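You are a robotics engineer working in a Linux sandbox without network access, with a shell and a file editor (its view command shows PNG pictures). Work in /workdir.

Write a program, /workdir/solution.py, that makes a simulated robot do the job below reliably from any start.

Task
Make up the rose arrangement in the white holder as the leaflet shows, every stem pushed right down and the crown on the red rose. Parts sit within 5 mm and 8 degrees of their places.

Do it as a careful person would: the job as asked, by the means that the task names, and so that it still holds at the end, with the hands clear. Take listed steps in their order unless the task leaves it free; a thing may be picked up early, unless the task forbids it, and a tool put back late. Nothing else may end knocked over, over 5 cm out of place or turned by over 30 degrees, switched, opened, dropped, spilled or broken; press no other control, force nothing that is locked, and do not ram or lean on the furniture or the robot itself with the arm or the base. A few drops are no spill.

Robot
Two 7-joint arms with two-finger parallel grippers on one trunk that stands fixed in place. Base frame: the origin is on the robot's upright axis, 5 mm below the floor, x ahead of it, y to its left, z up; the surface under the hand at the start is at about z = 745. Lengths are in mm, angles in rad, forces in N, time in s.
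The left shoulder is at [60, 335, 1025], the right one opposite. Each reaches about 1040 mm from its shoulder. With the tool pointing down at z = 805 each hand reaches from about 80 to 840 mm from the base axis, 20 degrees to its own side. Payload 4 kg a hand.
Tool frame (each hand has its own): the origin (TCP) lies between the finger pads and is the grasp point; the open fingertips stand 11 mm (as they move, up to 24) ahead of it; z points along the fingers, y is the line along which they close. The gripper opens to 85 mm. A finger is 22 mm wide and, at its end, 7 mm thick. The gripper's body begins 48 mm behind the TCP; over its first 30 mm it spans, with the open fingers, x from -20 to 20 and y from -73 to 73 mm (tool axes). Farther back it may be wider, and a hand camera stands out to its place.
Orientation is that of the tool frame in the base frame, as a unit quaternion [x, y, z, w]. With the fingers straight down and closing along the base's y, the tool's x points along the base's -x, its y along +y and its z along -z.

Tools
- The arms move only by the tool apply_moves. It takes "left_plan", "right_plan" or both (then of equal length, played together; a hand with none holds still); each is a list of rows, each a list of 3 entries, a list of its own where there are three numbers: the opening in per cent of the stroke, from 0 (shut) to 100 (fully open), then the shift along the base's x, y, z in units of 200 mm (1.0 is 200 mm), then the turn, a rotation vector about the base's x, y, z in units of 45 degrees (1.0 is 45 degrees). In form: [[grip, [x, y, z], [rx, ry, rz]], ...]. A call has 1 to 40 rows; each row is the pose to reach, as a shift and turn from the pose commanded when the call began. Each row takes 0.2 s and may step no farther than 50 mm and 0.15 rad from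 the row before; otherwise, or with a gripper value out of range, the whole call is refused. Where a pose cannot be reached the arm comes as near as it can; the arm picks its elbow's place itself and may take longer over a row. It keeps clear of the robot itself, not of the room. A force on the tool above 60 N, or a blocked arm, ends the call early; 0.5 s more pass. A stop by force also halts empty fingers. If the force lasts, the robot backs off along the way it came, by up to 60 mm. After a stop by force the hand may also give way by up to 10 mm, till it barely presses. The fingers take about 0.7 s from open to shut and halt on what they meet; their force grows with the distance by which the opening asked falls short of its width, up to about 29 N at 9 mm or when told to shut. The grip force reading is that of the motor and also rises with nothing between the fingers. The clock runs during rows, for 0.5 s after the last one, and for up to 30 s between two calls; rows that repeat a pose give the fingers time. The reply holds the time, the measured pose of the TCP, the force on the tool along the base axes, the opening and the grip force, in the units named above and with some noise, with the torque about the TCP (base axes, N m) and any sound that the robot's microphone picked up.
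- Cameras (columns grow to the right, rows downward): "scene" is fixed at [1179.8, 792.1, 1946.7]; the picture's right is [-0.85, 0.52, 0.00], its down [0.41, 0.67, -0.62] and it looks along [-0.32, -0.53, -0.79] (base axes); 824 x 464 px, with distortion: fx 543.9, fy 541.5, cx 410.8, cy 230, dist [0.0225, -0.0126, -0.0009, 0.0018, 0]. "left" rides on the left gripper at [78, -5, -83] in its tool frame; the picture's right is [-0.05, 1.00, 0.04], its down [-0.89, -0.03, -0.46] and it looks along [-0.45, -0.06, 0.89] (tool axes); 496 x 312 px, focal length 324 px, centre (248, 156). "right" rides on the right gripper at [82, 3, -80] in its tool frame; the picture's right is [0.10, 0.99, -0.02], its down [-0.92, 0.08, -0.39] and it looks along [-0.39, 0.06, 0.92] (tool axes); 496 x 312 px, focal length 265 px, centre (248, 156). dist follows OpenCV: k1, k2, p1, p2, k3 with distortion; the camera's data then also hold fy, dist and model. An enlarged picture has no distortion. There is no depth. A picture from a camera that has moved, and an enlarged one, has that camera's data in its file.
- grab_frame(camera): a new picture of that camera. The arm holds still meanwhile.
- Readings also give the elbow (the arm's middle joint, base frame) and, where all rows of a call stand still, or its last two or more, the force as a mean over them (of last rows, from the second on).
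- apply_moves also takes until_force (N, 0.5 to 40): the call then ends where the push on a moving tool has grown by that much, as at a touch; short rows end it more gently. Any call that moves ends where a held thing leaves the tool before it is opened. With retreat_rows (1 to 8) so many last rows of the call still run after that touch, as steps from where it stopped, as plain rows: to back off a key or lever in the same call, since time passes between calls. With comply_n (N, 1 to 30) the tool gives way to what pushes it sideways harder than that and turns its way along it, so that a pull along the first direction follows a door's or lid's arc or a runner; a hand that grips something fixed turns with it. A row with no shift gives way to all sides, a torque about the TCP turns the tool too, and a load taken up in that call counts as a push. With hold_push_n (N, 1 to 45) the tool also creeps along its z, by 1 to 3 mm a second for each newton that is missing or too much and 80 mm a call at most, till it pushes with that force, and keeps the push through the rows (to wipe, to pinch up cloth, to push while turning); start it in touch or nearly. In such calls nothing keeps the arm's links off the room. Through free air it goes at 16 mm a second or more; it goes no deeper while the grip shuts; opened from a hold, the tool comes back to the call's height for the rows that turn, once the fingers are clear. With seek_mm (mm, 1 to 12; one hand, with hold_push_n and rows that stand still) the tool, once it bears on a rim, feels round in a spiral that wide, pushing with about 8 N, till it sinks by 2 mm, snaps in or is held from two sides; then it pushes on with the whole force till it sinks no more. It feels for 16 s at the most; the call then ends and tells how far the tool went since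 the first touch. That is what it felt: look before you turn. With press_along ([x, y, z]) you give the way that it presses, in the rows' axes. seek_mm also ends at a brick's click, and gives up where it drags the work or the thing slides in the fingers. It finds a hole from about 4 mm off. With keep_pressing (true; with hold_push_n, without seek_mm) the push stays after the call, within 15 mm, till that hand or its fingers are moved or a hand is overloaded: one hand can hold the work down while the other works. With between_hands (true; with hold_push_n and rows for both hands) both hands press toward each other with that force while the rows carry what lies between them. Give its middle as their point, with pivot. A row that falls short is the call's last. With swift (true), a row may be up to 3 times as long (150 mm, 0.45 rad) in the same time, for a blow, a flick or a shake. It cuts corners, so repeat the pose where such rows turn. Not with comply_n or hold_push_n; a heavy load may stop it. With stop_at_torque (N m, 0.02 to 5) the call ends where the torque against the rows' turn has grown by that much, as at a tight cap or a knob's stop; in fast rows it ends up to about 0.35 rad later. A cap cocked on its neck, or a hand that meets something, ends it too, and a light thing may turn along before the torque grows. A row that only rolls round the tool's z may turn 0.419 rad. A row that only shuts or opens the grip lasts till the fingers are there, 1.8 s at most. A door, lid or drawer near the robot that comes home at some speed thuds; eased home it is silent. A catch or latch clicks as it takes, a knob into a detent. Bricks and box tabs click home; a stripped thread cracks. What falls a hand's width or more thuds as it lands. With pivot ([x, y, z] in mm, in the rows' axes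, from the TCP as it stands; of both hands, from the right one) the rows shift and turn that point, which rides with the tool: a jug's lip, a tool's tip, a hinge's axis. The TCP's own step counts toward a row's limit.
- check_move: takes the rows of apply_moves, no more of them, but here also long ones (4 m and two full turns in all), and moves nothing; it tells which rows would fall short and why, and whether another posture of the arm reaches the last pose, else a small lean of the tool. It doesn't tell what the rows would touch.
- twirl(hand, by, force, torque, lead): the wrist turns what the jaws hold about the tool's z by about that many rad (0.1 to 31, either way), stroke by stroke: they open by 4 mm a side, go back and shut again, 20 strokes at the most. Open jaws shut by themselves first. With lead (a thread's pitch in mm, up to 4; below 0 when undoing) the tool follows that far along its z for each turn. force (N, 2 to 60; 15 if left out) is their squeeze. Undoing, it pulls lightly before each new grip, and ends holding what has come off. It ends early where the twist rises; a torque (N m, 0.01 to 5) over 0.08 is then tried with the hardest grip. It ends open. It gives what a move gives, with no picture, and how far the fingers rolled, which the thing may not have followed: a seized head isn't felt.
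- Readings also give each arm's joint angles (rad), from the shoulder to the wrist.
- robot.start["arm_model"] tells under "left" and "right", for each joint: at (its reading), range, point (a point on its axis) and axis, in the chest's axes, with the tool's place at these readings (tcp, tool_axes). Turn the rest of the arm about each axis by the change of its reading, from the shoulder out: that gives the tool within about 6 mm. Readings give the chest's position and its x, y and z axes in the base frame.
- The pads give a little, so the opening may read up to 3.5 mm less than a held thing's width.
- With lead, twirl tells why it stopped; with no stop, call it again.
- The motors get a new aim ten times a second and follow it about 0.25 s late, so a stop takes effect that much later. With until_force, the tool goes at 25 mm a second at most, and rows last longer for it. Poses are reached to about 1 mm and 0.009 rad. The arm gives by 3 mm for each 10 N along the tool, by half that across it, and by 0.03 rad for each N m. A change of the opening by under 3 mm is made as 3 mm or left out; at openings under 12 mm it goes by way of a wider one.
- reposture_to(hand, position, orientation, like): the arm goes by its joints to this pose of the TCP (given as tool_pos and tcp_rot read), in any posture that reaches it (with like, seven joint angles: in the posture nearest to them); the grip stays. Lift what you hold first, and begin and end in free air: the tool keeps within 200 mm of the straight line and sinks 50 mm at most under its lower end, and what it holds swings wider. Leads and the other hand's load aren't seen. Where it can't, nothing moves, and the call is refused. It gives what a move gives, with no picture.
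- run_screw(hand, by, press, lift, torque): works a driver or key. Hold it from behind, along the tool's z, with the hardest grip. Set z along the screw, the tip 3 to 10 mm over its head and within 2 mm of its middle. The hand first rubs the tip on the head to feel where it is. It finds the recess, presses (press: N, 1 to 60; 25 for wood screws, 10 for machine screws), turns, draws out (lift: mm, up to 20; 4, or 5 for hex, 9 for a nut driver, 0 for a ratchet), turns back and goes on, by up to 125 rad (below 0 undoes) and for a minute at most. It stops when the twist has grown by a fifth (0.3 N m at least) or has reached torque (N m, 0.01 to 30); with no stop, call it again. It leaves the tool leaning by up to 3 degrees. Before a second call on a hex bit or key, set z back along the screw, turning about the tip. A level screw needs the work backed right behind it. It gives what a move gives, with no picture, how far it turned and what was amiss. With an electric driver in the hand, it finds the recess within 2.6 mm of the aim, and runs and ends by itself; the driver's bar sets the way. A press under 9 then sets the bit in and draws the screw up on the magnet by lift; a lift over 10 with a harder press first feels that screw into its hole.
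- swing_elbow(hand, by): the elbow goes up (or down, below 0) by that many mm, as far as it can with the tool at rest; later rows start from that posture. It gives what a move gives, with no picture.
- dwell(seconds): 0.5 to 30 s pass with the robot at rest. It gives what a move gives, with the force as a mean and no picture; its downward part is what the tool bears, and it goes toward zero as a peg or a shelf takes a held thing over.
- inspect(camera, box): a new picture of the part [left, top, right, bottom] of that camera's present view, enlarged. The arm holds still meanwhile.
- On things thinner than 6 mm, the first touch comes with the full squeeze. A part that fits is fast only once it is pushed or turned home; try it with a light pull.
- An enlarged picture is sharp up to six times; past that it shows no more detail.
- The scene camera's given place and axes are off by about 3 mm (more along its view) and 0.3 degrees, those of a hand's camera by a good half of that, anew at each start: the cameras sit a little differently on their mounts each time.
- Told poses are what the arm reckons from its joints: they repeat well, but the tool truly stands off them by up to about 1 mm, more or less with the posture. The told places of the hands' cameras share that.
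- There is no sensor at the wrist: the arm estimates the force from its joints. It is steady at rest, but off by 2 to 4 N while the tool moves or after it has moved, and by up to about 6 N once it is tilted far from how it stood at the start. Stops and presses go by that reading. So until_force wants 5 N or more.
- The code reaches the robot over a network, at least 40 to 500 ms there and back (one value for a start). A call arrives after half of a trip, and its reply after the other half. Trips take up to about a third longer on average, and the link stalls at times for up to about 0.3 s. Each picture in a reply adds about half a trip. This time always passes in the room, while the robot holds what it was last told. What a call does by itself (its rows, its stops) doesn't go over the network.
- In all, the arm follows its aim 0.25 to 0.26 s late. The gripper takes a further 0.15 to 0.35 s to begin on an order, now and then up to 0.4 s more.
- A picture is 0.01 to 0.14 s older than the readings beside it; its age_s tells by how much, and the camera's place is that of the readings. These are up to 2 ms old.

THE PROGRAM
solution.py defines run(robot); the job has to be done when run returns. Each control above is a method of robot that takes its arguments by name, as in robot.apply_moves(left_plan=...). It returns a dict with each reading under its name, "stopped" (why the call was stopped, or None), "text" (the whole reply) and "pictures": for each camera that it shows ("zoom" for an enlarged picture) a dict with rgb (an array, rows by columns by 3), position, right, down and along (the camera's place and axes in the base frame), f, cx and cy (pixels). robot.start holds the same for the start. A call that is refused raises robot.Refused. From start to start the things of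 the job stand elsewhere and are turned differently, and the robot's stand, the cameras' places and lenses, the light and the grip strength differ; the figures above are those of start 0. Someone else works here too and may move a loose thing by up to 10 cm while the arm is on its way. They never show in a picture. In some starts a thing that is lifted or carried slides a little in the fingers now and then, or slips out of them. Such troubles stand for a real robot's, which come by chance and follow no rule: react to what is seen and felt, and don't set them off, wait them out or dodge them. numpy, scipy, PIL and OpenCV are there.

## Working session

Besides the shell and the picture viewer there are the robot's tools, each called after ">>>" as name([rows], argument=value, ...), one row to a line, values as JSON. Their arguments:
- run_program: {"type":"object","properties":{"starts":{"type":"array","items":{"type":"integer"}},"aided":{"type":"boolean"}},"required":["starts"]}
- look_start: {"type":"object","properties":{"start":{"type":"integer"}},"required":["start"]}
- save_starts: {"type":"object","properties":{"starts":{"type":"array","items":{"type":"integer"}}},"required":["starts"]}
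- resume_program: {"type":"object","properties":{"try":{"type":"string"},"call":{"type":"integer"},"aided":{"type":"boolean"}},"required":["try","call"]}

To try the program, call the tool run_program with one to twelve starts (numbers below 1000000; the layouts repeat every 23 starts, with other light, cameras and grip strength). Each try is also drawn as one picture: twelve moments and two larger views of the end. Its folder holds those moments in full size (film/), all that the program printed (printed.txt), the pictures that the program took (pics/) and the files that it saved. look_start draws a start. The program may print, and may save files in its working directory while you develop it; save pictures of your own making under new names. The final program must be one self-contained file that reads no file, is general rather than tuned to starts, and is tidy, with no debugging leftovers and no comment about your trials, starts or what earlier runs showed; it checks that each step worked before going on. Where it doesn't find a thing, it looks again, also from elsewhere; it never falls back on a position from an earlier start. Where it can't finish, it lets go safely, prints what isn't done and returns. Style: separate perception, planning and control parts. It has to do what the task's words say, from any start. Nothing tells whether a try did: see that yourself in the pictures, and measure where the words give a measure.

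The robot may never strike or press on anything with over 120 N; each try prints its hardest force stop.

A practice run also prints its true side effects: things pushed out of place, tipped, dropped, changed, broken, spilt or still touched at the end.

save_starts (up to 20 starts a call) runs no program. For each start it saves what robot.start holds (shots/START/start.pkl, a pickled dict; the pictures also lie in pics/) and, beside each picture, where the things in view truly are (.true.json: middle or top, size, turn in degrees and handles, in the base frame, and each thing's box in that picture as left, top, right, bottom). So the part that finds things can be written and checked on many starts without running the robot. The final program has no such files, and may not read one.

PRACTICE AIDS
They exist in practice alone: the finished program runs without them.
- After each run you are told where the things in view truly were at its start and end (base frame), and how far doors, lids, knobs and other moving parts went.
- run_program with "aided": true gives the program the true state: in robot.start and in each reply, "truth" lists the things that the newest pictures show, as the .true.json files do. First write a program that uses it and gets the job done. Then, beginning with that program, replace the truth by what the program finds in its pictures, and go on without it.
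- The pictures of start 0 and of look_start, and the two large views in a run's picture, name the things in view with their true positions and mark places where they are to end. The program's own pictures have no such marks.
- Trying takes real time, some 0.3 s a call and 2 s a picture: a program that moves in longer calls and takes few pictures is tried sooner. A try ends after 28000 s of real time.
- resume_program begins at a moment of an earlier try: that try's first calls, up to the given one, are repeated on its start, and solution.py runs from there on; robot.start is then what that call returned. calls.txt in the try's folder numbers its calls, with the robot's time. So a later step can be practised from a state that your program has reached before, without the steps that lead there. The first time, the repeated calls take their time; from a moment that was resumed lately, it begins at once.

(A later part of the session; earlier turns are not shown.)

```bash
cd /workdir && cat src/12_fit.py src/14_holder.py
```

```text
# ---------------------------------------------------------------- Perception: fitting shapes to pictures

def soft(contrast, half):
    """A contrast squeezed to between -1 and 1; what lies outside the picture counts for nothing."""
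    return np.nan_to_num(contrast / (np.abs(contrast) + half))


def climb(score, pose, shift, swing, pivot=0.0, rounds=14):
    """The pose of highest score near a given one. Shift and swing spread the search along and about the base axes."""
    random = np.random.default_rng(0)
    spread = np.diag(np.r_[np.broadcast_to(shift, 3), np.broadcast_to(swing, 3)] ** 2.0)
    mean, anchor = np.zeros(6), pose.point(0, 0, pivot)

    def moved(steps):
        axes = turn(steps[..., 3:]) @ pose.r
        return Pose(anchor + steps[..., :3] - pivot * axes[..., 2], axes)

    for _ in range(rounds):
        steps = random.multivariate_normal(np.zeros(6), spread, 120, check_valid="ignore")
        steps[0] = 0
        best = steps[np.argsort(-score(moved(mean + steps)))[:14]]
        weights = np.log(15 / np.arange(1, 15))
        mean = mean + weights @ best / weights.sum()
        spread = 0.25 * spread + 0.6 * (best.T * weights) @ best / weights.sum()
    return moved(mean)


def support(match, views, poses):
    """How well each picture bears out each pose, (view, pose); a picture in which the thing is hidden says nothing."""
    return np.array([np.maximum(match(view, poses), 0) for view in views]).reshape(len(views), len(poses.p))


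def facing(view, poses, height):
    """The poses turned about their z till their x points to the camera, and the cosine of z to the line of sight."""
    sight = unit(view.pose.p - poses.point(0, 0, height))
    return Pose(poses.p, axes_from(poses.z, sight + 1e-6)), dot(sight, poses.z)


def outline(view, poses, section, count=16):
    """Points round the outline of a convex solid of revolution as a camera sees it, and their outward normals."""
    poses, cosine = facing(view, poses, section[:, 1].mean())
    sine, angles = np.sqrt(1 - np.minimum(cosine ** 2, 1))[:, None], circle(count) + np.pi / count
    normals = np.stack(np.broadcast_arrays(-cosine[:, None] * np.cos(angles), np.sin(angles), sine * np.cos(angles)), axis=-1)
    level = normals * [1, 1, 0]
    corner = section[np.argmax(np.stack([norm(level), normals[..., 2]], axis=-1) @ section.T, axis=-1)]
    return poses.place(corner[..., :1] * unit(level) + corner[..., 1:] * UP), normals @ np.swapaxes(poses.r, -1, -2)


def upright(places, yaws=(0.0,)):
    """Poses that stand at each of the places with each of the turns."""
    return Pose(np.repeat(places, len(yaws), axis=0), np.tile(turn(np.outer(yaws, UP)), (len(places), 1, 1)))


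def thinned(points, cell):
    """One of the points in each cell of a grid."""
    return points[np.unique(np.floor(points / cell), axis=0, return_index=True)[1]]


def grid_around(middle, radius, step):
    offsets = np.mgrid[-radius:radius + 1:step, -radius:radius + 1:step, 0:1].reshape(3, -1).T
    return middle + offsets[norm(offsets) <= radius]


# ---------------------------------------------------------------- Perception: the holder and the cameras' errors

class Holder:
    """The holder, by the middle of its foam's top. All things of the set are of one scale with it."""

    HEIGHT, DISH, FOAM, DEPTH, CHAMFER = 99.4, 71.0, 75.0, 43.3, 2.5
    CENTRE, RING, OUTER = [0], [1, 2, 3, 4, 5, 6], [7, 8, 9]
    RADII = np.array([0] + [53.0] * 6 + [65.3] * 3)
    ANGLES = np.radians([0, 0, 60, 120, 180, 240, 300, 90, 210, 330])

    def __init__(self, top):
        self.top, self.yaw, self.scale = top, 0.0, 1.0

    table = property(lambda self: self.top[2] - self.HEIGHT * self.scale)
    holes = property(lambda self: self.top + self.scale * self.RADII[:, None] * heading(self.ANGLES + self.yaw))

    def solids(self):
        foot = Pose([*self.top[:2], self.table], np.eye(3))
        sections = ([(0, 0), (76, 0), (76, 8), (0, 14)], [(0, 10), (50, 10), (68, 58), (0, 58)],
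                    [(0, 56), (78, 56), (90, 69), (90, 73), (0, 73)], [(0, 70), (77, 70), (76, 99.4), (0, 99.4)])
        return [Lathe(foot, self.scale * np.array(section)) for section in sections]


def find_foam(views):
    """Places where a picture shows a green patch as large as the foam, the likeliest first."""
    found = []
    for view in views:
        for pixels in blobs(view.tones[..., GREEN] > 0.15):
            if len(pixels) > 200:
                points = view.at_height(pixels, USUAL_TABLE + Holder.HEIGHT - 8)
                width = 4 * np.sqrt(np.abs(np.linalg.eigvalsh(np.cov(points[:, :2].T))))
                if width[0] > 70 and 120 < width[1] < 215 and norm(points.mean(axis=0)[:2]) < 1100:
                    found.append((np.abs(width - 2 * Holder.FOAM).sum(), points.mean(axis=0)))
    return [np.array([*place[:2], USUAL_TABLE + Holder.HEIGHT]) for _, place in sorted(found, key=lambda f: f[0])]


def foam_holes(view, scale):
    """Pixels of dark round spots with green all round, in a picture of so many pixels a millimetre."""
    level = cv2.GaussianBlur(view.rgb[..., 1].astype(np.float32), (0, 0), 0.6) + 1
    ground = cv2.morphologyEx(cv2.blur(level, (3, 3)), cv2.MORPH_CLOSE, np.ones(disc(14 * scale).shape))
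    darkness = ramp(level / ground, 0.66, 0.48)
    spots = []
    for pixels in blobs(darkness > 0):
        weights, span = darkness[pixels[:, 1], pixels[:, 0]], np.ptp(pixels, axis=0) + 1
        if span.max() < 12 * scale + 2 and len(pixels) > 0.5 * span.prod() and weights.sum() > 14 * scale ** 2:
            middle = np.average(pixels, axis=0, weights=weights)
            ring = middle + 6.5 * scale * heading(circle(12))[:, :2]
            if np.mean(ndimage.map_coordinates(view.tones[..., GREEN], ring.T[::-1], order=0) > 0.1) > 0.8:
                spots.append(middle)
    return np.reshape(spots, (-1, 2))


class Sighting:
    """Which of the foam's holes a picture shows where, if the holder is within a reach and a swing of its known place."""

    def __init__(self, view, holder, reach, swing, among=range(10)):
        among = np.array(among)
        spots = foam_holes(view, view.project(holder.top)[1])
        points = view.at_height(spots, holder.top[2] - holder.CHAMFER) + holder.CHAMFER * UP - holder.top
        self.view, self.pixels, self.numbers, best = view, spots[:0], among[:0], 0
        for spin in np.linspace(-swing, swing, 2 * int(swing / 0.04) + 1):
            gaps = points[:, None] - (holder.holes[among] - holder.top) @ turn(spin * UP).T
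            for shift in gaps[norm(gaps) < reach]:
                misses = norm(gaps - shift)
                merit = ramp(misses.min(axis=0), 6, 2).sum() - 0.1 * abs(spin) - 0.002 * norm(shift)
                if merit > best:
                    near = misses.min(axis=1) < 5.5
                    best, self.pixels, self.numbers = merit, spots[near], among[misses.argmin(axis=1)[near]]
                    self.top, self.yaw = holder.top + shift, holder.yaw + spin

    def errors(self, holder):
        """How far each hole is seen from where the holder has it, in mm across the view."""
        pixels, scale = self.view.project(holder.holes[self.numbers] - holder.CHAMFER * UP)
        return (pixels - self.pixels) / scale[:, None]


def calibrate(holder, sightings, mountings):
    """Fits the holder's place and size together with the errors of the cameras and the arms."""
    usual = np.array([2, 2, 2, 3, 3, 3, 0.7, 0.7, 0.7] * len(HANDS) + [3, 3, 6, 5, 5, 5, 0, 0, 0])

    def misfit(values):
        holder.top, holder.yaw, holder.scale = values[:3].copy(), values[3], values[4]
        for name, errors in zip(HANDS + ("scene",), (values[5:] * usual).reshape(-1, 3, 3)):
            mountings[name].slip, mountings[name].drift = Pose(errors[0], turn(errors[1] / 1000)), errors[2]
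        parts = [values[5:]]
        for sighting in sightings:
            errors = sighting.errors(holder)
            parts += [(errors - errors.mean(axis=0)).ravel() / 0.12, errors.mean(axis=0) / 0.3]
        return np.concatenate(parts)

    start = np.r_[holder.top, holder.yaw, holder.scale, np.zeros(len(usual))]
    misfit(least_squares(misfit, start, loss="soft_l1", f_scale=3, x_scale="jac").x)


def follow_holder(holder, sightings):
    """Slides and turns the holder on the table to where its holes are seen now."""
    before = np.r_[holder.top[:2], holder.yaw]

    def misfit(values):
        holder.top, holder.yaw = np.r_[values[:2], holder.top[2]], values[2]
        return np.concatenate([sighting.errors(holder).ravel() for sighting in sightings] + [(values - before) * [0.1, 0.1, 3]])

    misfit(least_squares(misfit, np.r_[sightings[0].top[:2], sightings[0].yaw]).x)
```

```bash
cd /workdir && cat src/16_kinds.py
```

```text
# ---------------------------------------------------------------- Perception: the parts of the set
# A part's pose has its origin at the stem's tip or in the middle of the foot, and its z towards the top.

STEM_RADIUS = 2.75


def stem_match(view, poses, tone, length, hidden=0.0):
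    """How clearly a picture shows a stem of that tone, and how clearly it ends at the tip."""
    poses, cosine = facing(view, poses, 0)
    heights = np.linspace(4, length - 4, 7)
    probes = np.array([(0, y, h) for h in heights for y in (-4.6, -1.2, 1.2, 4.6)])
    values = view.sample(poses.place(probes))[..., tone].reshape(-1, 7, 4)
    ridge = soft(np.minimum(values[..., 1] - values[..., 0], values[..., 2] - values[..., 3]), 0.08)
    in_sight = ramp(length - np.reshape(hidden, (-1, 1)) - heights, 0, 6)
    onward = unit(across(poses.z, unit(view.pose.p - poses.p)))[:, None]
    end = view.sample(poses.point(0, 0, 2)[:, None] + np.array([[-4.0], [0]]) * onward)[..., tone]
    return (np.sum(ridge * in_sight, axis=1) / np.maximum(in_sight.sum(axis=1), 3),
            soft(end[:, 1] - end[:, 0], 0.08) * in_sight[:, 0])


class Rose:
    tone = GREEN

    def __init__(self, colour, scale):
        self.name, self.red = colour + " rose", colour == "red"
        self.length = scale * (113.7 if self.red else 89.1)
        self.stem, self.middle, self.radius = self.length - 43.5 * scale, self.length - 23 * scale, 22.3 * scale
        self.thickness, self.bud = 2 * self.radius, 14 * scale
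        self.head = scale * np.array([(0, -42), (7, -42), (19, -34), (22.3, -27), (22, -16), (10, 0), (0, 0)]) + [0, self.length]

    def solids(self, pose):
        return [Lathe(pose, self.head), Rod(pose.point(0, 0, STEM_RADIUS), pose.point(0, 0, self.stem), STEM_RADIUS)]

    def head_match(self, view, poses):
        edge, normals = outline(view, poses, self.head[2:])
        middle = poses.point(0, 0, self.middle + 4)[:, None]
        inside, outside = view.sample(edge - 2.5 * normals), view.sample(edge + 2.5 * normals)
        face = view.sample(middle + (edge - middle) * np.resize([0.3, 0.65], 16)[:, None])
        if self.red:
            return soft(inside - outside, 0.15)[..., RED].mean(axis=1) * 0.6 + soft(face[..., RED], 0.1).mean(axis=1) * 0.4
        step = soft(np.abs(inside - outside) @ [1, 2, 1.5, 2], 0.25).mean(axis=1)
        tinted = ramp(face[..., WARM], 0.02, 0.08) * ramp(face[..., WARM], 0.55, 0.4)
        cream = tinted * ramp(face[..., GREEN] + face[..., RED], 0.15, 0.05)
        return 1.2 * step * np.nan_to_num(cream).mean(axis=1)

    def match(self, view, poses):
        turned, cosine = facing(view, poses, self.stem)
        hidden = np.maximum(0, self.radius * cosine / np.sqrt(1.0001 - cosine ** 2) - 13)
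        ridge, end = stem_match(view, poses, GREEN, self.stem, hidden)
        calyx = view.sample(turned.place(10 * heading(np.linspace(-1.4, 1.4, 5)) + (self.stem + 4) * UP))
        calyx = soft(calyx[..., GREEN], 0.08).mean(axis=1) * ramp(cosine, 0.45, 0.15)
        return 0.4 * ridge + 0.15 * end + 0.1 * calyx + 0.4 * self.head_match(view, poses)


class Butterfly:
    """Its wings spread along its x."""

    name, tone, thickness = "butterfly", WARM, 2 * STEM_RADIUS
    WING = np.array([(4, 104), (8, 97), (13, 95), (19, 98), (19.5, 108), (15, 112), (24, 120), (24.6, 131), (22, 134), (12, 130), (4, 122)])

    def __init__(self, scale):
        self.length, self.stem, self.middle, self.radius = scale * np.array([134.5, 96, 116, 24.6])
        corners = scale * np.insert(self.WING, 1, 0, axis=1)
        edge, normals = (corners[1:] + corners[:-1]) / 2, unit(np.cross([0, 1, 0], np.diff(corners, axis=0)))
        self.edge, self.normals = (np.vstack([half, half * [-1, 1, 1]]) for half in (edge, normals))

    def solids(self, pose):
        wings = Box(Pose(pose.point(0, 0, self.middle), pose.r), [self.radius, 3, self.length - self.middle])
        return [wings, Rod(pose.point(0, 0, STEM_RADIUS), pose.point(0, 0, self.stem), STEM_RADIUS)]

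    def head_match(self, view, poses):
        inside, outside = (view.sample(poses.place(self.edge + side * self.normals))[..., WARM] for side in (-2, 2.5))
        return soft(inside - outside, 0.2).mean(axis=1)

    def match(self, view, poses):
        ridge, end = stem_match(view, poses, WARM, self.stem)
        return 0.4 * ridge + 0.05 * end + 0.6 * self.head_match(view, poses)


class Crown:
    name, tone, stem = "crown", WARM, 0

    def __init__(self, scale):
        self.length, self.middle, self.radius = scale * np.array([20.9, 10, 18.2])
        self.section = scale * np.array([(0, 0), (15.6, 0), (18.2, 20.9), (0, 20.9)])
        self.band = scale * np.array([(0, 0), (15.6, 0), (16.5, 12), (0, 12)])
        self.pearls = scale * (16.6 * heading(circle(48)) + 19.2 * UP)

    def solids(self, pose):
        return [Lathe(pose, self.section)]

    def match(self, view, poses):
        edge, normals = outline(view, poses, self.band, 20)
        inside, outside = (view.sample(edge + side * normals)[..., WARM] for side in (-1.2, 2.5))
        turned = facing(view, poses, self.middle)[0]
        wall = view.sample(turned.place(self.band[1, 0] * heading(circle(16)) + 5 * UP))[..., WARM]
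        light = view.sample(turned.place(self.pearls))
        light = np.nan_to_num(light[..., LIGHT] - light[..., WARM])
        beaded = np.abs(light @ np.exp(8j * circle(48))) / 48
        return 0.45 * soft(inside - outside, 0.2).mean(axis=1) + 0.3 * soft(wall, 0.3).mean(axis=1) + 0.4 * soft(beaded, 0.1)


class Frill:
    name, tone, stem = "frill", LIGHT, 0

    def __init__(self, scale):
        self.length, self.middle, self.radius = scale * np.array([66.4, 63, 106])
        self.foot, self.slope = 81 * scale, np.radians(21)
        self.section = np.array([(0, 0), (self.foot + 3, 0), (self.radius + 3, self.length), (0, self.length)])

    def solids(self, pose):
        return [Lathe(pose, [*self.section[1:3], *(self.section[2:0:-1] - [6, 0])])]

    def match(self, view, poses, width=6.0):
        """Its rim is a black zigzag, between white pleats and whatever lies beyond."""
        ways = heading(circle(91))
        rim = poses.place(self.radius * ways + self.middle * UP)
        normals = unit(np.cross(np.cross(UP, ways) @ np.swapaxes(poses.r, -1, -2), rim - view.pose.p))
        light = [view.sample(rim + side * normals)[..., LIGHT] for side in (-width, -width / 6, width / 6, width)]
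        return 1.3 * soft(np.minimum(light[0], light[3]) - (light[1] + light[2]) / 2, 0.25).mean(axis=1)


class Block:
    """The wooden block that the stems stand in."""

    name, middle = "block", 0.0
    ROSE_HOLES = [(-35.5, -85.5), (35.5, -85.5), (-71, -22.6), (0, -22.6), (71, -22.6), (-35.5, 40), (35.5, 40)]
    PICK_HOLES = [(-69, 96.5), (0, 96.5), (69, 96.5)]

    def __init__(self, scale):
        self.half = scale * np.array([94.8, 113.8, 19])
        self.bottoms = scale * np.insert(self.ROSE_HOLES + self.PICK_HOLES, 2, 5.8, axis=1)

    def solids(self, pose):
        return [Box(Pose(pose.point(0, 0, self.half[2]), pose.r), self.half)]

    def match(self, view, poses, width=3.0):
        normals = np.repeat(heading(circle(4)), 8, axis=0)
        foot = (normals + np.cross(UP, normals) * np.tile(np.linspace(-0.85, 0.85, 8), 4)[:, None]) * self.half
        foot, normals = poses.place(foot), normals @ np.swapaxes(poses.r, -1, -2)
        edge = foot + 2 * self.half[2] * UP * (dot(normals, view.pose.p - foot) < 0)[..., None]
        step = soft((view.sample(edge - width * normals) - view.sample(edge + width * normals))[..., WARM], 0.15)
        mouths = poses.place(self.bottoms * [1, 1, 0] + 2 * self.half[2] * UP)
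        around = view.sample(mouths[:, :, None] + 9 * heading(circle(4)))[..., LIGHT].min(axis=2)
        return step.mean(axis=1) + 0.5 * np.maximum(soft(around - view.sample(mouths)[..., LIGHT], 0.3), 0).mean(axis=1)


class Leaflet:
    """A folded board that stands like a tent. Its pose is in the middle of the ridge, with x from the print to the back."""

    name, middle = "leaflet", 0.0
    WIDTH, SPREAD = 1.575, 0.56
    PRINTS = [(0.138, 0.68, 0.085, GREEN, 1), (0.372, 0.11, 0.05, RED, 1), (0.862, 0.726, 0.02, RED, 1), (0.859, 0.218, 0.085, LIGHT, -1)]

    def __init__(self, table):
        self.table = table

    def solids(self, pose):
        height = pose.p[2] - self.table
        slants = [height * (side * self.SPREAD * pose.x - UP) for side in (-1, 1)]
        return [Box(Pose(pose.p + slant / 2, axes_from(slant, pose.y)), [self.WIDTH * height / 2 + 4, 6, norm(slant) / 2 + 4])
                for slant in slants]

    def on_face(self, right, up):
        """Points of the print, given as shares of its width and height, for a leaflet 1 mm high."""
        right, up = np.broadcast_arrays(right, up)
        return np.stack([self.SPREAD * (up - 1), self.WIDTH * (0.5 - right), up - 1], axis=-1)

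    def blank(self, views, pose):
        """Takes the print's green out of the pictures: the spots of the face that most of them show as green."""
        spots = pose.place((pose.p[2] - self.table) * self.on_face(*np.mgrid[0:1:120j, 0:1:90j]))
        greens = np.array([view.sample(spots, cv2.dilate(view.tones[..., GREEN], disc(3))) for view in views])
        printed = spots[np.sum(greens > 0.07, axis=0) > np.maximum(1, 0.45 * np.isfinite(greens).sum(axis=0))]
        for view in views:
            view.erase(GREEN, printed, 3)

    def match(self, view, poses):
        def tones(right, up):
            return view.sample(Pose(poses.p, (poses.p[:, 2, None, None] - self.table) * poses.r).place(self.on_face(right, up)))

        total, ring, run = 0, heading(circle(8)) * [1, 1.37, 0], np.linspace(0.08, 0.92, 8)
        for right, up, radius, tone, sign in self.PRINTS:
            inside, outside = (tones(right + size * ring[:, 0], up + size * ring[:, 1]) for size in (0.6 * radius, radius + 0.03))
            total = total + 0.18 * soft(sign * (inside - outside)[..., tone], 0.15).mean(axis=1)
        for inner, outer in ((0.01, -0.015), (0.99, 1.015)):
            steps = np.hstack([tones(inner, run) - tones(outer, run), tones(run, inner) - tones(run, outer)])
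            total = total + 0.2 * soft(steps[..., LIGHT], 0.15).mean(axis=1)
        return total


class Thing:
    """Something that was found: its kind and pose, the pictures that show it, and how clearly the two best do."""

    def __init__(self, kind, pose, views=(), seen=(0.0,)):
        self.kind, self.pose = kind, pose
        self.views = [view for view, merit in zip(views, seen) if merit > 0.3]
        self.best, self.second = np.sort(np.r_[0, 0, seen])[:-3:-1]
        self.stands = False

    middle = property(lambda self: self.pose.point(0, 0, self.kind.middle))

    def solids(self):
        return self.kind.solids(self.pose)


def solids_of(things):
    return [solid for thing in things for solid in thing.solids()]


def distance_to(solids, points):
    return np.min([solid.distance(points) for solid in solids] + [np.full(points.shape[:-1], np.inf)], axis=0)
```

```bash
cd /workdir && cat src/18_find.py src/20_scene.py
```

```text
# ---------------------------------------------------------------- Perception: finding things

def fit(kind, views, seeds, shift, swing, match=None, pivot=0.0, tries=1, penalty=lambda poses: 0):
    """The thing near one of the seed poses that the pictures bear out best."""
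    match = match or kind.match

    def score(poses):
        return support(match, views, poses).sum(axis=0) - penalty(poses)

    seeds = joined([seeds])
    found = joined([climb(score, seeds[k], shift, swing, pivot) for k in np.argsort(-score(seeds))[:tries]])
    best = found[np.argmax(score(found))]
    return Thing(kind, best, views, support(match, views, best[None])[:, 0])


def patches(views, tone, level, height, smallest, largest):
    """Middles of the patches of a tone that have a fitting area (mm2), taken to be at a height."""
    places = []
    for view in views:
        for pixels in blobs(view.tones[..., tone] > level):
            if len(pixels) > 8:
                place = view.at_height(pixels.mean(axis=0), height)
                if smallest < len(pixels) / view.project(place)[1] ** 2 < largest:
                    places.append(place)
    return np.reshape(places, (-1, 3))


def find_leaflet(views, kind, near):
    seeds = []
    right, up = kind.PRINTS[0][:2]
    for height in range(225, 320, 15):
        places = patches(views, GREEN, 0.15, kind.table + up * height, 900, 9000)
        prints = upright(thinned(places[norm(places - near) < 650], 8), circle(48))
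        seeds.append(prints @ Pose(-height * kind.on_face(right, up), np.eye(3)))
    if len(joined(seeds).p):
        leaflet = fit(kind, views, joined(seeds), 10, [0, 0, 0.06], tries=3)
        return leaflet if leaflet.best > 0.4 else None


def find_block(views, kind, near, radius):
    places = grid_around(near, radius, 12)
    square = grid_around(2 * kind.half[2] * UP, 90, 30)
    wooden = np.max([np.mean(view.sample(places[:, None] + square)[..., WARM] > 0.25, axis=1) for view in views], axis=0)
    if wooden.max() >= 0.5:
        seeds = upright(places[wooden >= 0.5][:1500], circle(36)[:18])
        rough = fit(kind, views, seeds, [8, 8, 0], [0, 0, 0.08], partial(kind.match, width=12)).pose
        block = fit(kind, views, upright(rough.p[None], bearing(rough.x) + circle(2)), [3, 3, 0], [0, 0, 0.03], tries=2)
        return block if block.best > 0.4 else None


def find_frill(views, kind, near, radius):
    """The frill standing level, with its foot at the height of near."""
    rough = fit(kind, views, upright(grid_around(near, radius, 8)), [4, 4, 0], 0, partial(kind.match, width=14))
    frill = fit(kind, views, rough.pose, [2, 2, 0], 0)
    return frill if frill.best > 0.3 else None


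def find_crown(views, kind, near, radius, solids):
    places = patches(views, WARM, 0.3, near[2] + kind.middle, 80, 1500)
    places = places[(norm(places - near) < radius) & (distance_to(solids, places) > 10)]
    if len(places):
        seeds = upright((thinned(places, 6)[:, None] + grid_around(-kind.middle * UP, 12, 3)).reshape(-1, 3))
        crown = fit(kind, views, seeds, [2, 2, 0], 0)
        return crown if crown.best > 0.45 and crown.second > 0.3 else None


def stem_points(views, tone, near, radius, height, solids):
    """Points in the room that two or more pictures show on something thin of that tone."""
    scales = [view.f / norm(view.pose.p - near) for view in views]
    layers = [cv2.morphologyEx(view.tones[..., tone], cv2.MORPH_TOPHAT, disc(14 * scale)) for view, scale in zip(views, scales)]
    found = [np.zeros((0, 3))]
    for view, layer, scale in zip(views, layers, scales):
        crest = (layer > 0.09) & (layer > 0.85 * cv2.dilate(layer, disc(5)))
        pixels = thinned(np.argwhere(crest)[:, ::-1], 5 * scale)
        pixels = pixels[norm(view.at_height(pixels, near[2]) - near) < radius]
        if len(pixels):
            points = np.stack([view.at_height(pixels, near[2] + z) for z in np.arange(1, height, 2.0)], axis=1)
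            votes = sum(soft(other.sample(points, thin), 0.1) * (angle_between(other.pose.p - points, view.pose.p - points) > 0.2)
                        for other, thin in zip(views, layers))
            enough = np.maximum(0.45, 0.7 * votes.max(axis=1, keepdims=True))
            found.append(points[(votes > enough) & (votes >= ndimage.maximum_filter1d(votes, 11))])
    points = thinned(np.vstack(found), 3)
    return points[distance_to(solids, points) > 0]


def stem_seeds(views, tone, points):
    """Poses of stems that begin at one of the points and run through another; the best of those that are alike."""
    spans = norm(points[:, None] - points)
    first, second = np.nonzero((spans > 9) & (spans < 50))
    lines = thinned(np.hstack([points[first], 20 * unit(points[second] - points[first])]), 3)
    lines = lines[::len(lines) // 12000 + 1]
    seeds = Pose(lines[:, :3] - lines[:, 3:] / 8, axes_from(lines[:, 3:], np.cross(UP, lines[:, 3:]) + 1e-6))
    if not len(lines):
        return seeds
    order = np.argsort(-support(lambda view, poses: sum(stem_match(view, poses, tone, 30)), views, seeds).sum(axis=0))
    return seeds[order[np.sort(np.unique(np.floor(lines[order] / 6), axis=0, return_index=True)[1])[:2500]]]


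def find_loose(views, kinds, count, near, radius, solids):
    """Up to count stemmed parts of the kinds that lie about in any attitude; near is on the table."""
    def unsteady(kind, poses):
        ends = poses.place([(0, 0, 3), (0, 0, kind.middle)])
        room = np.minimum(distance_to(solids + solids_of(found), ends), ends[..., 2] - near[2])
        sunk = np.maximum(0, [0, kind.thickness / 3] - room).sum(axis=1)
        return 0.1 * (sunk + np.maximum(0, room[:, 1] - kind.radius - 6))

    tone, found = kinds[0].tone, []
    views = [view.copy() for view in views]
    seeds = stem_seeds(views, tone, stem_points(views, tone, near, radius, 150, solids))
    while len(seeds.p) and len(found) < count:
        thing = max((fit(kind, views, seeds, 2.5, 0.1, pivot=kind.stem / 2, tries=2, penalty=partial(unsteady, kind)) for kind in kinds),
                    key=lambda thing: thing.best + thing.second - unsteady(thing.kind, thing.pose[None])[0])
        if thing.best < 0.4:
            break
        if thing.best > 0.5 and thing.second > 0.3 and thing.pose.z[2] < 0.9:
            found.append(thing)
            thing.views = [view.copy() for view in thing.views]
        for view in views:
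            view.erase(tone, np.linspace(thing.pose.p, thing.middle, 30), 4.5)
            view.erase(tone, thing.pose.point(0, 0, thing.kind.stem + 15)[None], thing.kind.radius)
        seeds = seeds[distance_to(thing.solids(), seeds.p) > 4]
    return found


def fit_standing(views, kind, pose):
    """A part whose tip is at the bottom of a hole, and how it leans there."""
    def strain(poses):
        return 10 * np.maximum(0, angle_between(poses.z, UP) - 0.08) + 0.05 * norm(poses.p - pose.p) ** 2

    thing = fit(kind, views, pose, 0.5, [0.03, 0.03, 0.1], kind.head_match, penalty=strain)
    thing.stands = True
    return thing


def find_standing(views, block, roses, butterfly):
    """The roses and butterflies that stand in the block's holes."""
    found = []
    for number, tip in enumerate(block.pose.place(block.kind.bottoms)):
        kinds, enough = (roses, 1.15) if number < len(Block.ROSE_HOLES) else ([butterfly], 0.85)
        thing = max((fit_standing(views, kind, Pose(tip, block.pose.r)) for kind in kinds), key=lambda t: t.best + t.second)
        if thing.best + thing.second > enough:
            found.append(thing)
    return found


# ---------------------------------------------------------------- Perception: measuring a stem

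def covered(profiles, step):
    """How far each profile keeps its first value before it falls to its last, and by how much it falls."""
    high, low = profiles[..., :4].mean(axis=-1, keepdims=True), profiles[..., -5:].mean(axis=-1, keepdims=True)
    shares = np.clip((profiles - low) / np.maximum(high - low, 1e-3), 0, 1)
    return step * shares.sum(axis=-1), np.nan_to_num(high - low)[..., 0]


def trace_stem(view, kind, pose):
    """Points that a picture shows on the middle line of a stem, and in the middle of its round end if that is clear."""
    turned = facing(view, pose, 0)[0]
    line = pose.place(np.outer(np.arange(5, kind.stem - 2, 2.0), UP))
    offsets = np.arange(0.125, 6.5, 0.25)[:, None] * np.array([1, -1])[:, None, None] * turned.y
    sides, contrast = covered(view.sample(line[:, None, None] + offsets)[..., kind.tone], 0.25)
    clear = (contrast.min(axis=1) > 0.08) & (np.abs(sides.sum(axis=1) - 2 * STEM_RADIUS) < 1.6)
    line = (line + (sides[:, :1] - sides[:, 1:]) / 2 * turned.y)[clear]
    if clear.sum() < 4:
        return line[:0], line[:0]
    outward = -unit(across(pose.z, unit(view.pose.p - pose.p)))
    start = pose.point(0, 0, STEM_RADIUS) - 1.5 * outward
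    run, contrast = covered(view.sample(start + np.arange(0.125, 8.5, 0.25)[None, :, None] * outward)[..., kind.tone], 0.25)
    end = start + (run[:, None] - sides[clear].mean()) * outward
    return line, end[(contrast > 0.08) & clear[:4].any()]


def measure_stem(views, trust, kind, rough):
    """The pose of a stem from pictures whose cameras may be off by so many mm, with the doubt of its tip and lean."""
    traces = [trace_stem(view, kind, rough) for view in views]

    def posed(values):
        return rough @ Pose(values[:3], turn(np.r_[values[3:5], 0]))

    def misfit(values):
        pose = posed(values)
        parts = [values[:5] / [8, 8, 8, 0.2, 0.2], values[5:]]
        for view, (line, end), offset in zip(views, traces, values[5:].reshape(-1, 3) * np.c_[trust]):
            eye = view.pose.p
            parts.append(dot(line + offset - pose.p, unit(np.cross(pose.z, line - eye))) / 0.3)
            parts.append(dot(end + offset - pose.point(0, 0, STEM_RADIUS), unit(across(pose.z, unit(end - eye)))) / 0.4)
        return np.concatenate(parts)

    result = least_squares(misfit, np.zeros(5 + 3 * len(views)), loss="soft_l1", f_scale=2)
    doubt = np.sqrt(np.diag(np.linalg.pinv(result.jac.T @ result.jac))) * max(1, np.abs(result.x[5:]).max() / 2)
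    return posed(result.x), norm(doubt[:3] * [1, 1, 0.4]), doubt[3:5].max()


# ---------------------------------------------------------------- Perception: what is where

class Scene:
    """All that is known of the things on the table, and which places of the arrangement are filled."""

    EXTENT = 520

    def __init__(self, holder):
        self.holder, self.leaflet, self.block = holder, None, None
        self.loose, self.seated = [], {}
        self.ground = holder.top + 70 * heading(circle(8))
        self.size_up()

    def size_up(self):
        """The kinds of part at the holder's scale, and the leaflet's steps with the places that each fills."""
        scale = self.holder.scale
        self.frill, self.cream, self.red = Frill(scale), Rose("cream", scale), Rose("red", scale)
        self.butterfly, self.crown = Butterfly(scale), Crown(scale)
        self.steps = {self.frill: ["frill"], self.cream: Holder.RING, self.red: Holder.CENTRE,
                      self.butterfly: Holder.OUTER, self.crown: ["crown"]}

    table = property(lambda self: self.holder.table)
    foot = property(lambda self: np.r_[self.holder.top[:2], self.table])
    fixtures = property(lambda self: [thing for thing in (self.leaflet, self.block) if thing] + list(self.seated.values()))

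    def solids(self, without=None):
        return self.holder.solids() + solids_of(thing for thing in self.fixtures + self.loose if thing is not without)

    def open_places(self, kind):
        return [place for place in self.steps[kind] if place not in self.seated]

    def spares(self, kind):
        return [thing for thing in self.loose if thing.kind is kind]

    def lacking(self, kind):
        return len(self.open_places(kind)) - len(self.spares(kind))

    def seat(self, place):
        """The pose that a part has when it is home in that place."""
        holder = self.holder
        if place == "frill":
            return Pose(self.foot + holder.DISH * holder.scale * UP, np.eye(3))
        if place == "crown":
            bud = self.seated[Holder.CENTRE[0]].pose.point(0, 0, self.red.length - self.red.bud)
            return Pose(bud + 0.3 * across(holder.top - bud, UP), np.eye(3))
        return Pose(holder.holes[place] - holder.DEPTH * holder.scale * UP, turn((holder.ANGLES[place] + holder.yaw + np.pi / 2) * UP))

    def over_table(self, points):
        """How far points are inside the part of the table on which things have been seen to stand."""
        hull = cv2.convexHull(self.ground[:, :2].astype(np.float32))
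        return np.array([cv2.pointPolygonTest(hull, (float(x), float(y)), True) for x, y, _ in points])

    def take_stock(self, views):
        """Finds anew all that isn't in the holder; tells whether nothing is missing."""
        foot, roses = self.foot, [self.cream, self.red]
        self.leaflet = find_leaflet(views, Leaflet(self.table), foot) or self.leaflet
        self.block = find_block(views, Block(self.holder.scale), foot, self.EXTENT) or self.block
        self.loose = find_standing(views, self.block, roses, self.butterfly) if self.block else []
        if self.lacking(self.frill):
            self.admit([find_frill(views, self.frill, foot, self.EXTENT)])
        views = [view.copy() for view in views]
        if self.leaflet:
            self.leaflet.kind.blank(views, self.leaflet.pose)
        if self.lacking(self.crown):
            self.admit([find_crown(views, self.crown, foot, self.EXTENT, self.solids())])
        for kinds in (roses, [self.butterfly]):
            count = sum(max(0, self.lacking(kind)) for kind in kinds)
            if count:
                self.admit(find_loose(views, kinds, count + 1, foot, self.EXTENT + 150, self.solids()))
        spots = [thing.middle[None] for thing in self.loose]
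        spots += [self.block.pose.place(heading(circle(8)) * self.block.kind.half)] if self.block else []
        self.ground = np.vstack([self.ground, *spots, *([self.leaflet.pose.p] if self.leaflet else [])])
        return self.leaflet and self.block and not any(self.lacking(kind) for kind in self.steps)

    def admit(self, things):
        """Adds found parts, keeping the clearest where there are more than the set has left."""
        ranked = sorted(self.loose + [thing for thing in things if thing], key=lambda thing: -thing.best - thing.second)
        self.loose = []
        for thing in ranked:
            if self.lacking(thing.kind) > 0:
                self.loose.append(thing)

    def track_holder(self, views):
        """Follows the holder, which may have been nudged or moved; tells whether its place is sure."""
        holder, frill = self.holder, self.seated.get("frill")
        before, moved = Pose(holder.top, turn(holder.yaw * UP)), False
        trial = copy.copy(holder)
        empty = [number for number in range(len(holder.holes)) if number not in self.seated]
        if frill:
            rim = find_frill(views, self.frill, frill.pose.p, 150)
            if rim is None:
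                return False
            moved = norm(rim.pose.p - self.seat("frill").p) > 6
            trial.top = holder.top + moved * (rim.pose.p - frill.pose.p)
        reach, swing = (7, np.pi if moved else 0.12) if frill else (130, np.pi / 3)
        sightings = [Sighting(view, trial, reach, swing, empty) for view in views if empty]
        sightings = [s for s in sightings if len(s.numbers) >= min(len(empty), 2 + moved if frill else 5)]
        if sightings:
            follow_holder(holder, sorted(sightings, key=lambda sighting: -len(sighting.numbers)))
        elif not frill or moved and empty:
            return False
        else:
            holder.top = trial.top
        motion = Pose(holder.top, turn(holder.yaw * UP)) @ before.inverse()
        for thing in self.seated.values():
            thing.pose = rim.pose if thing is frill else motion @ thing.pose
        return True
```

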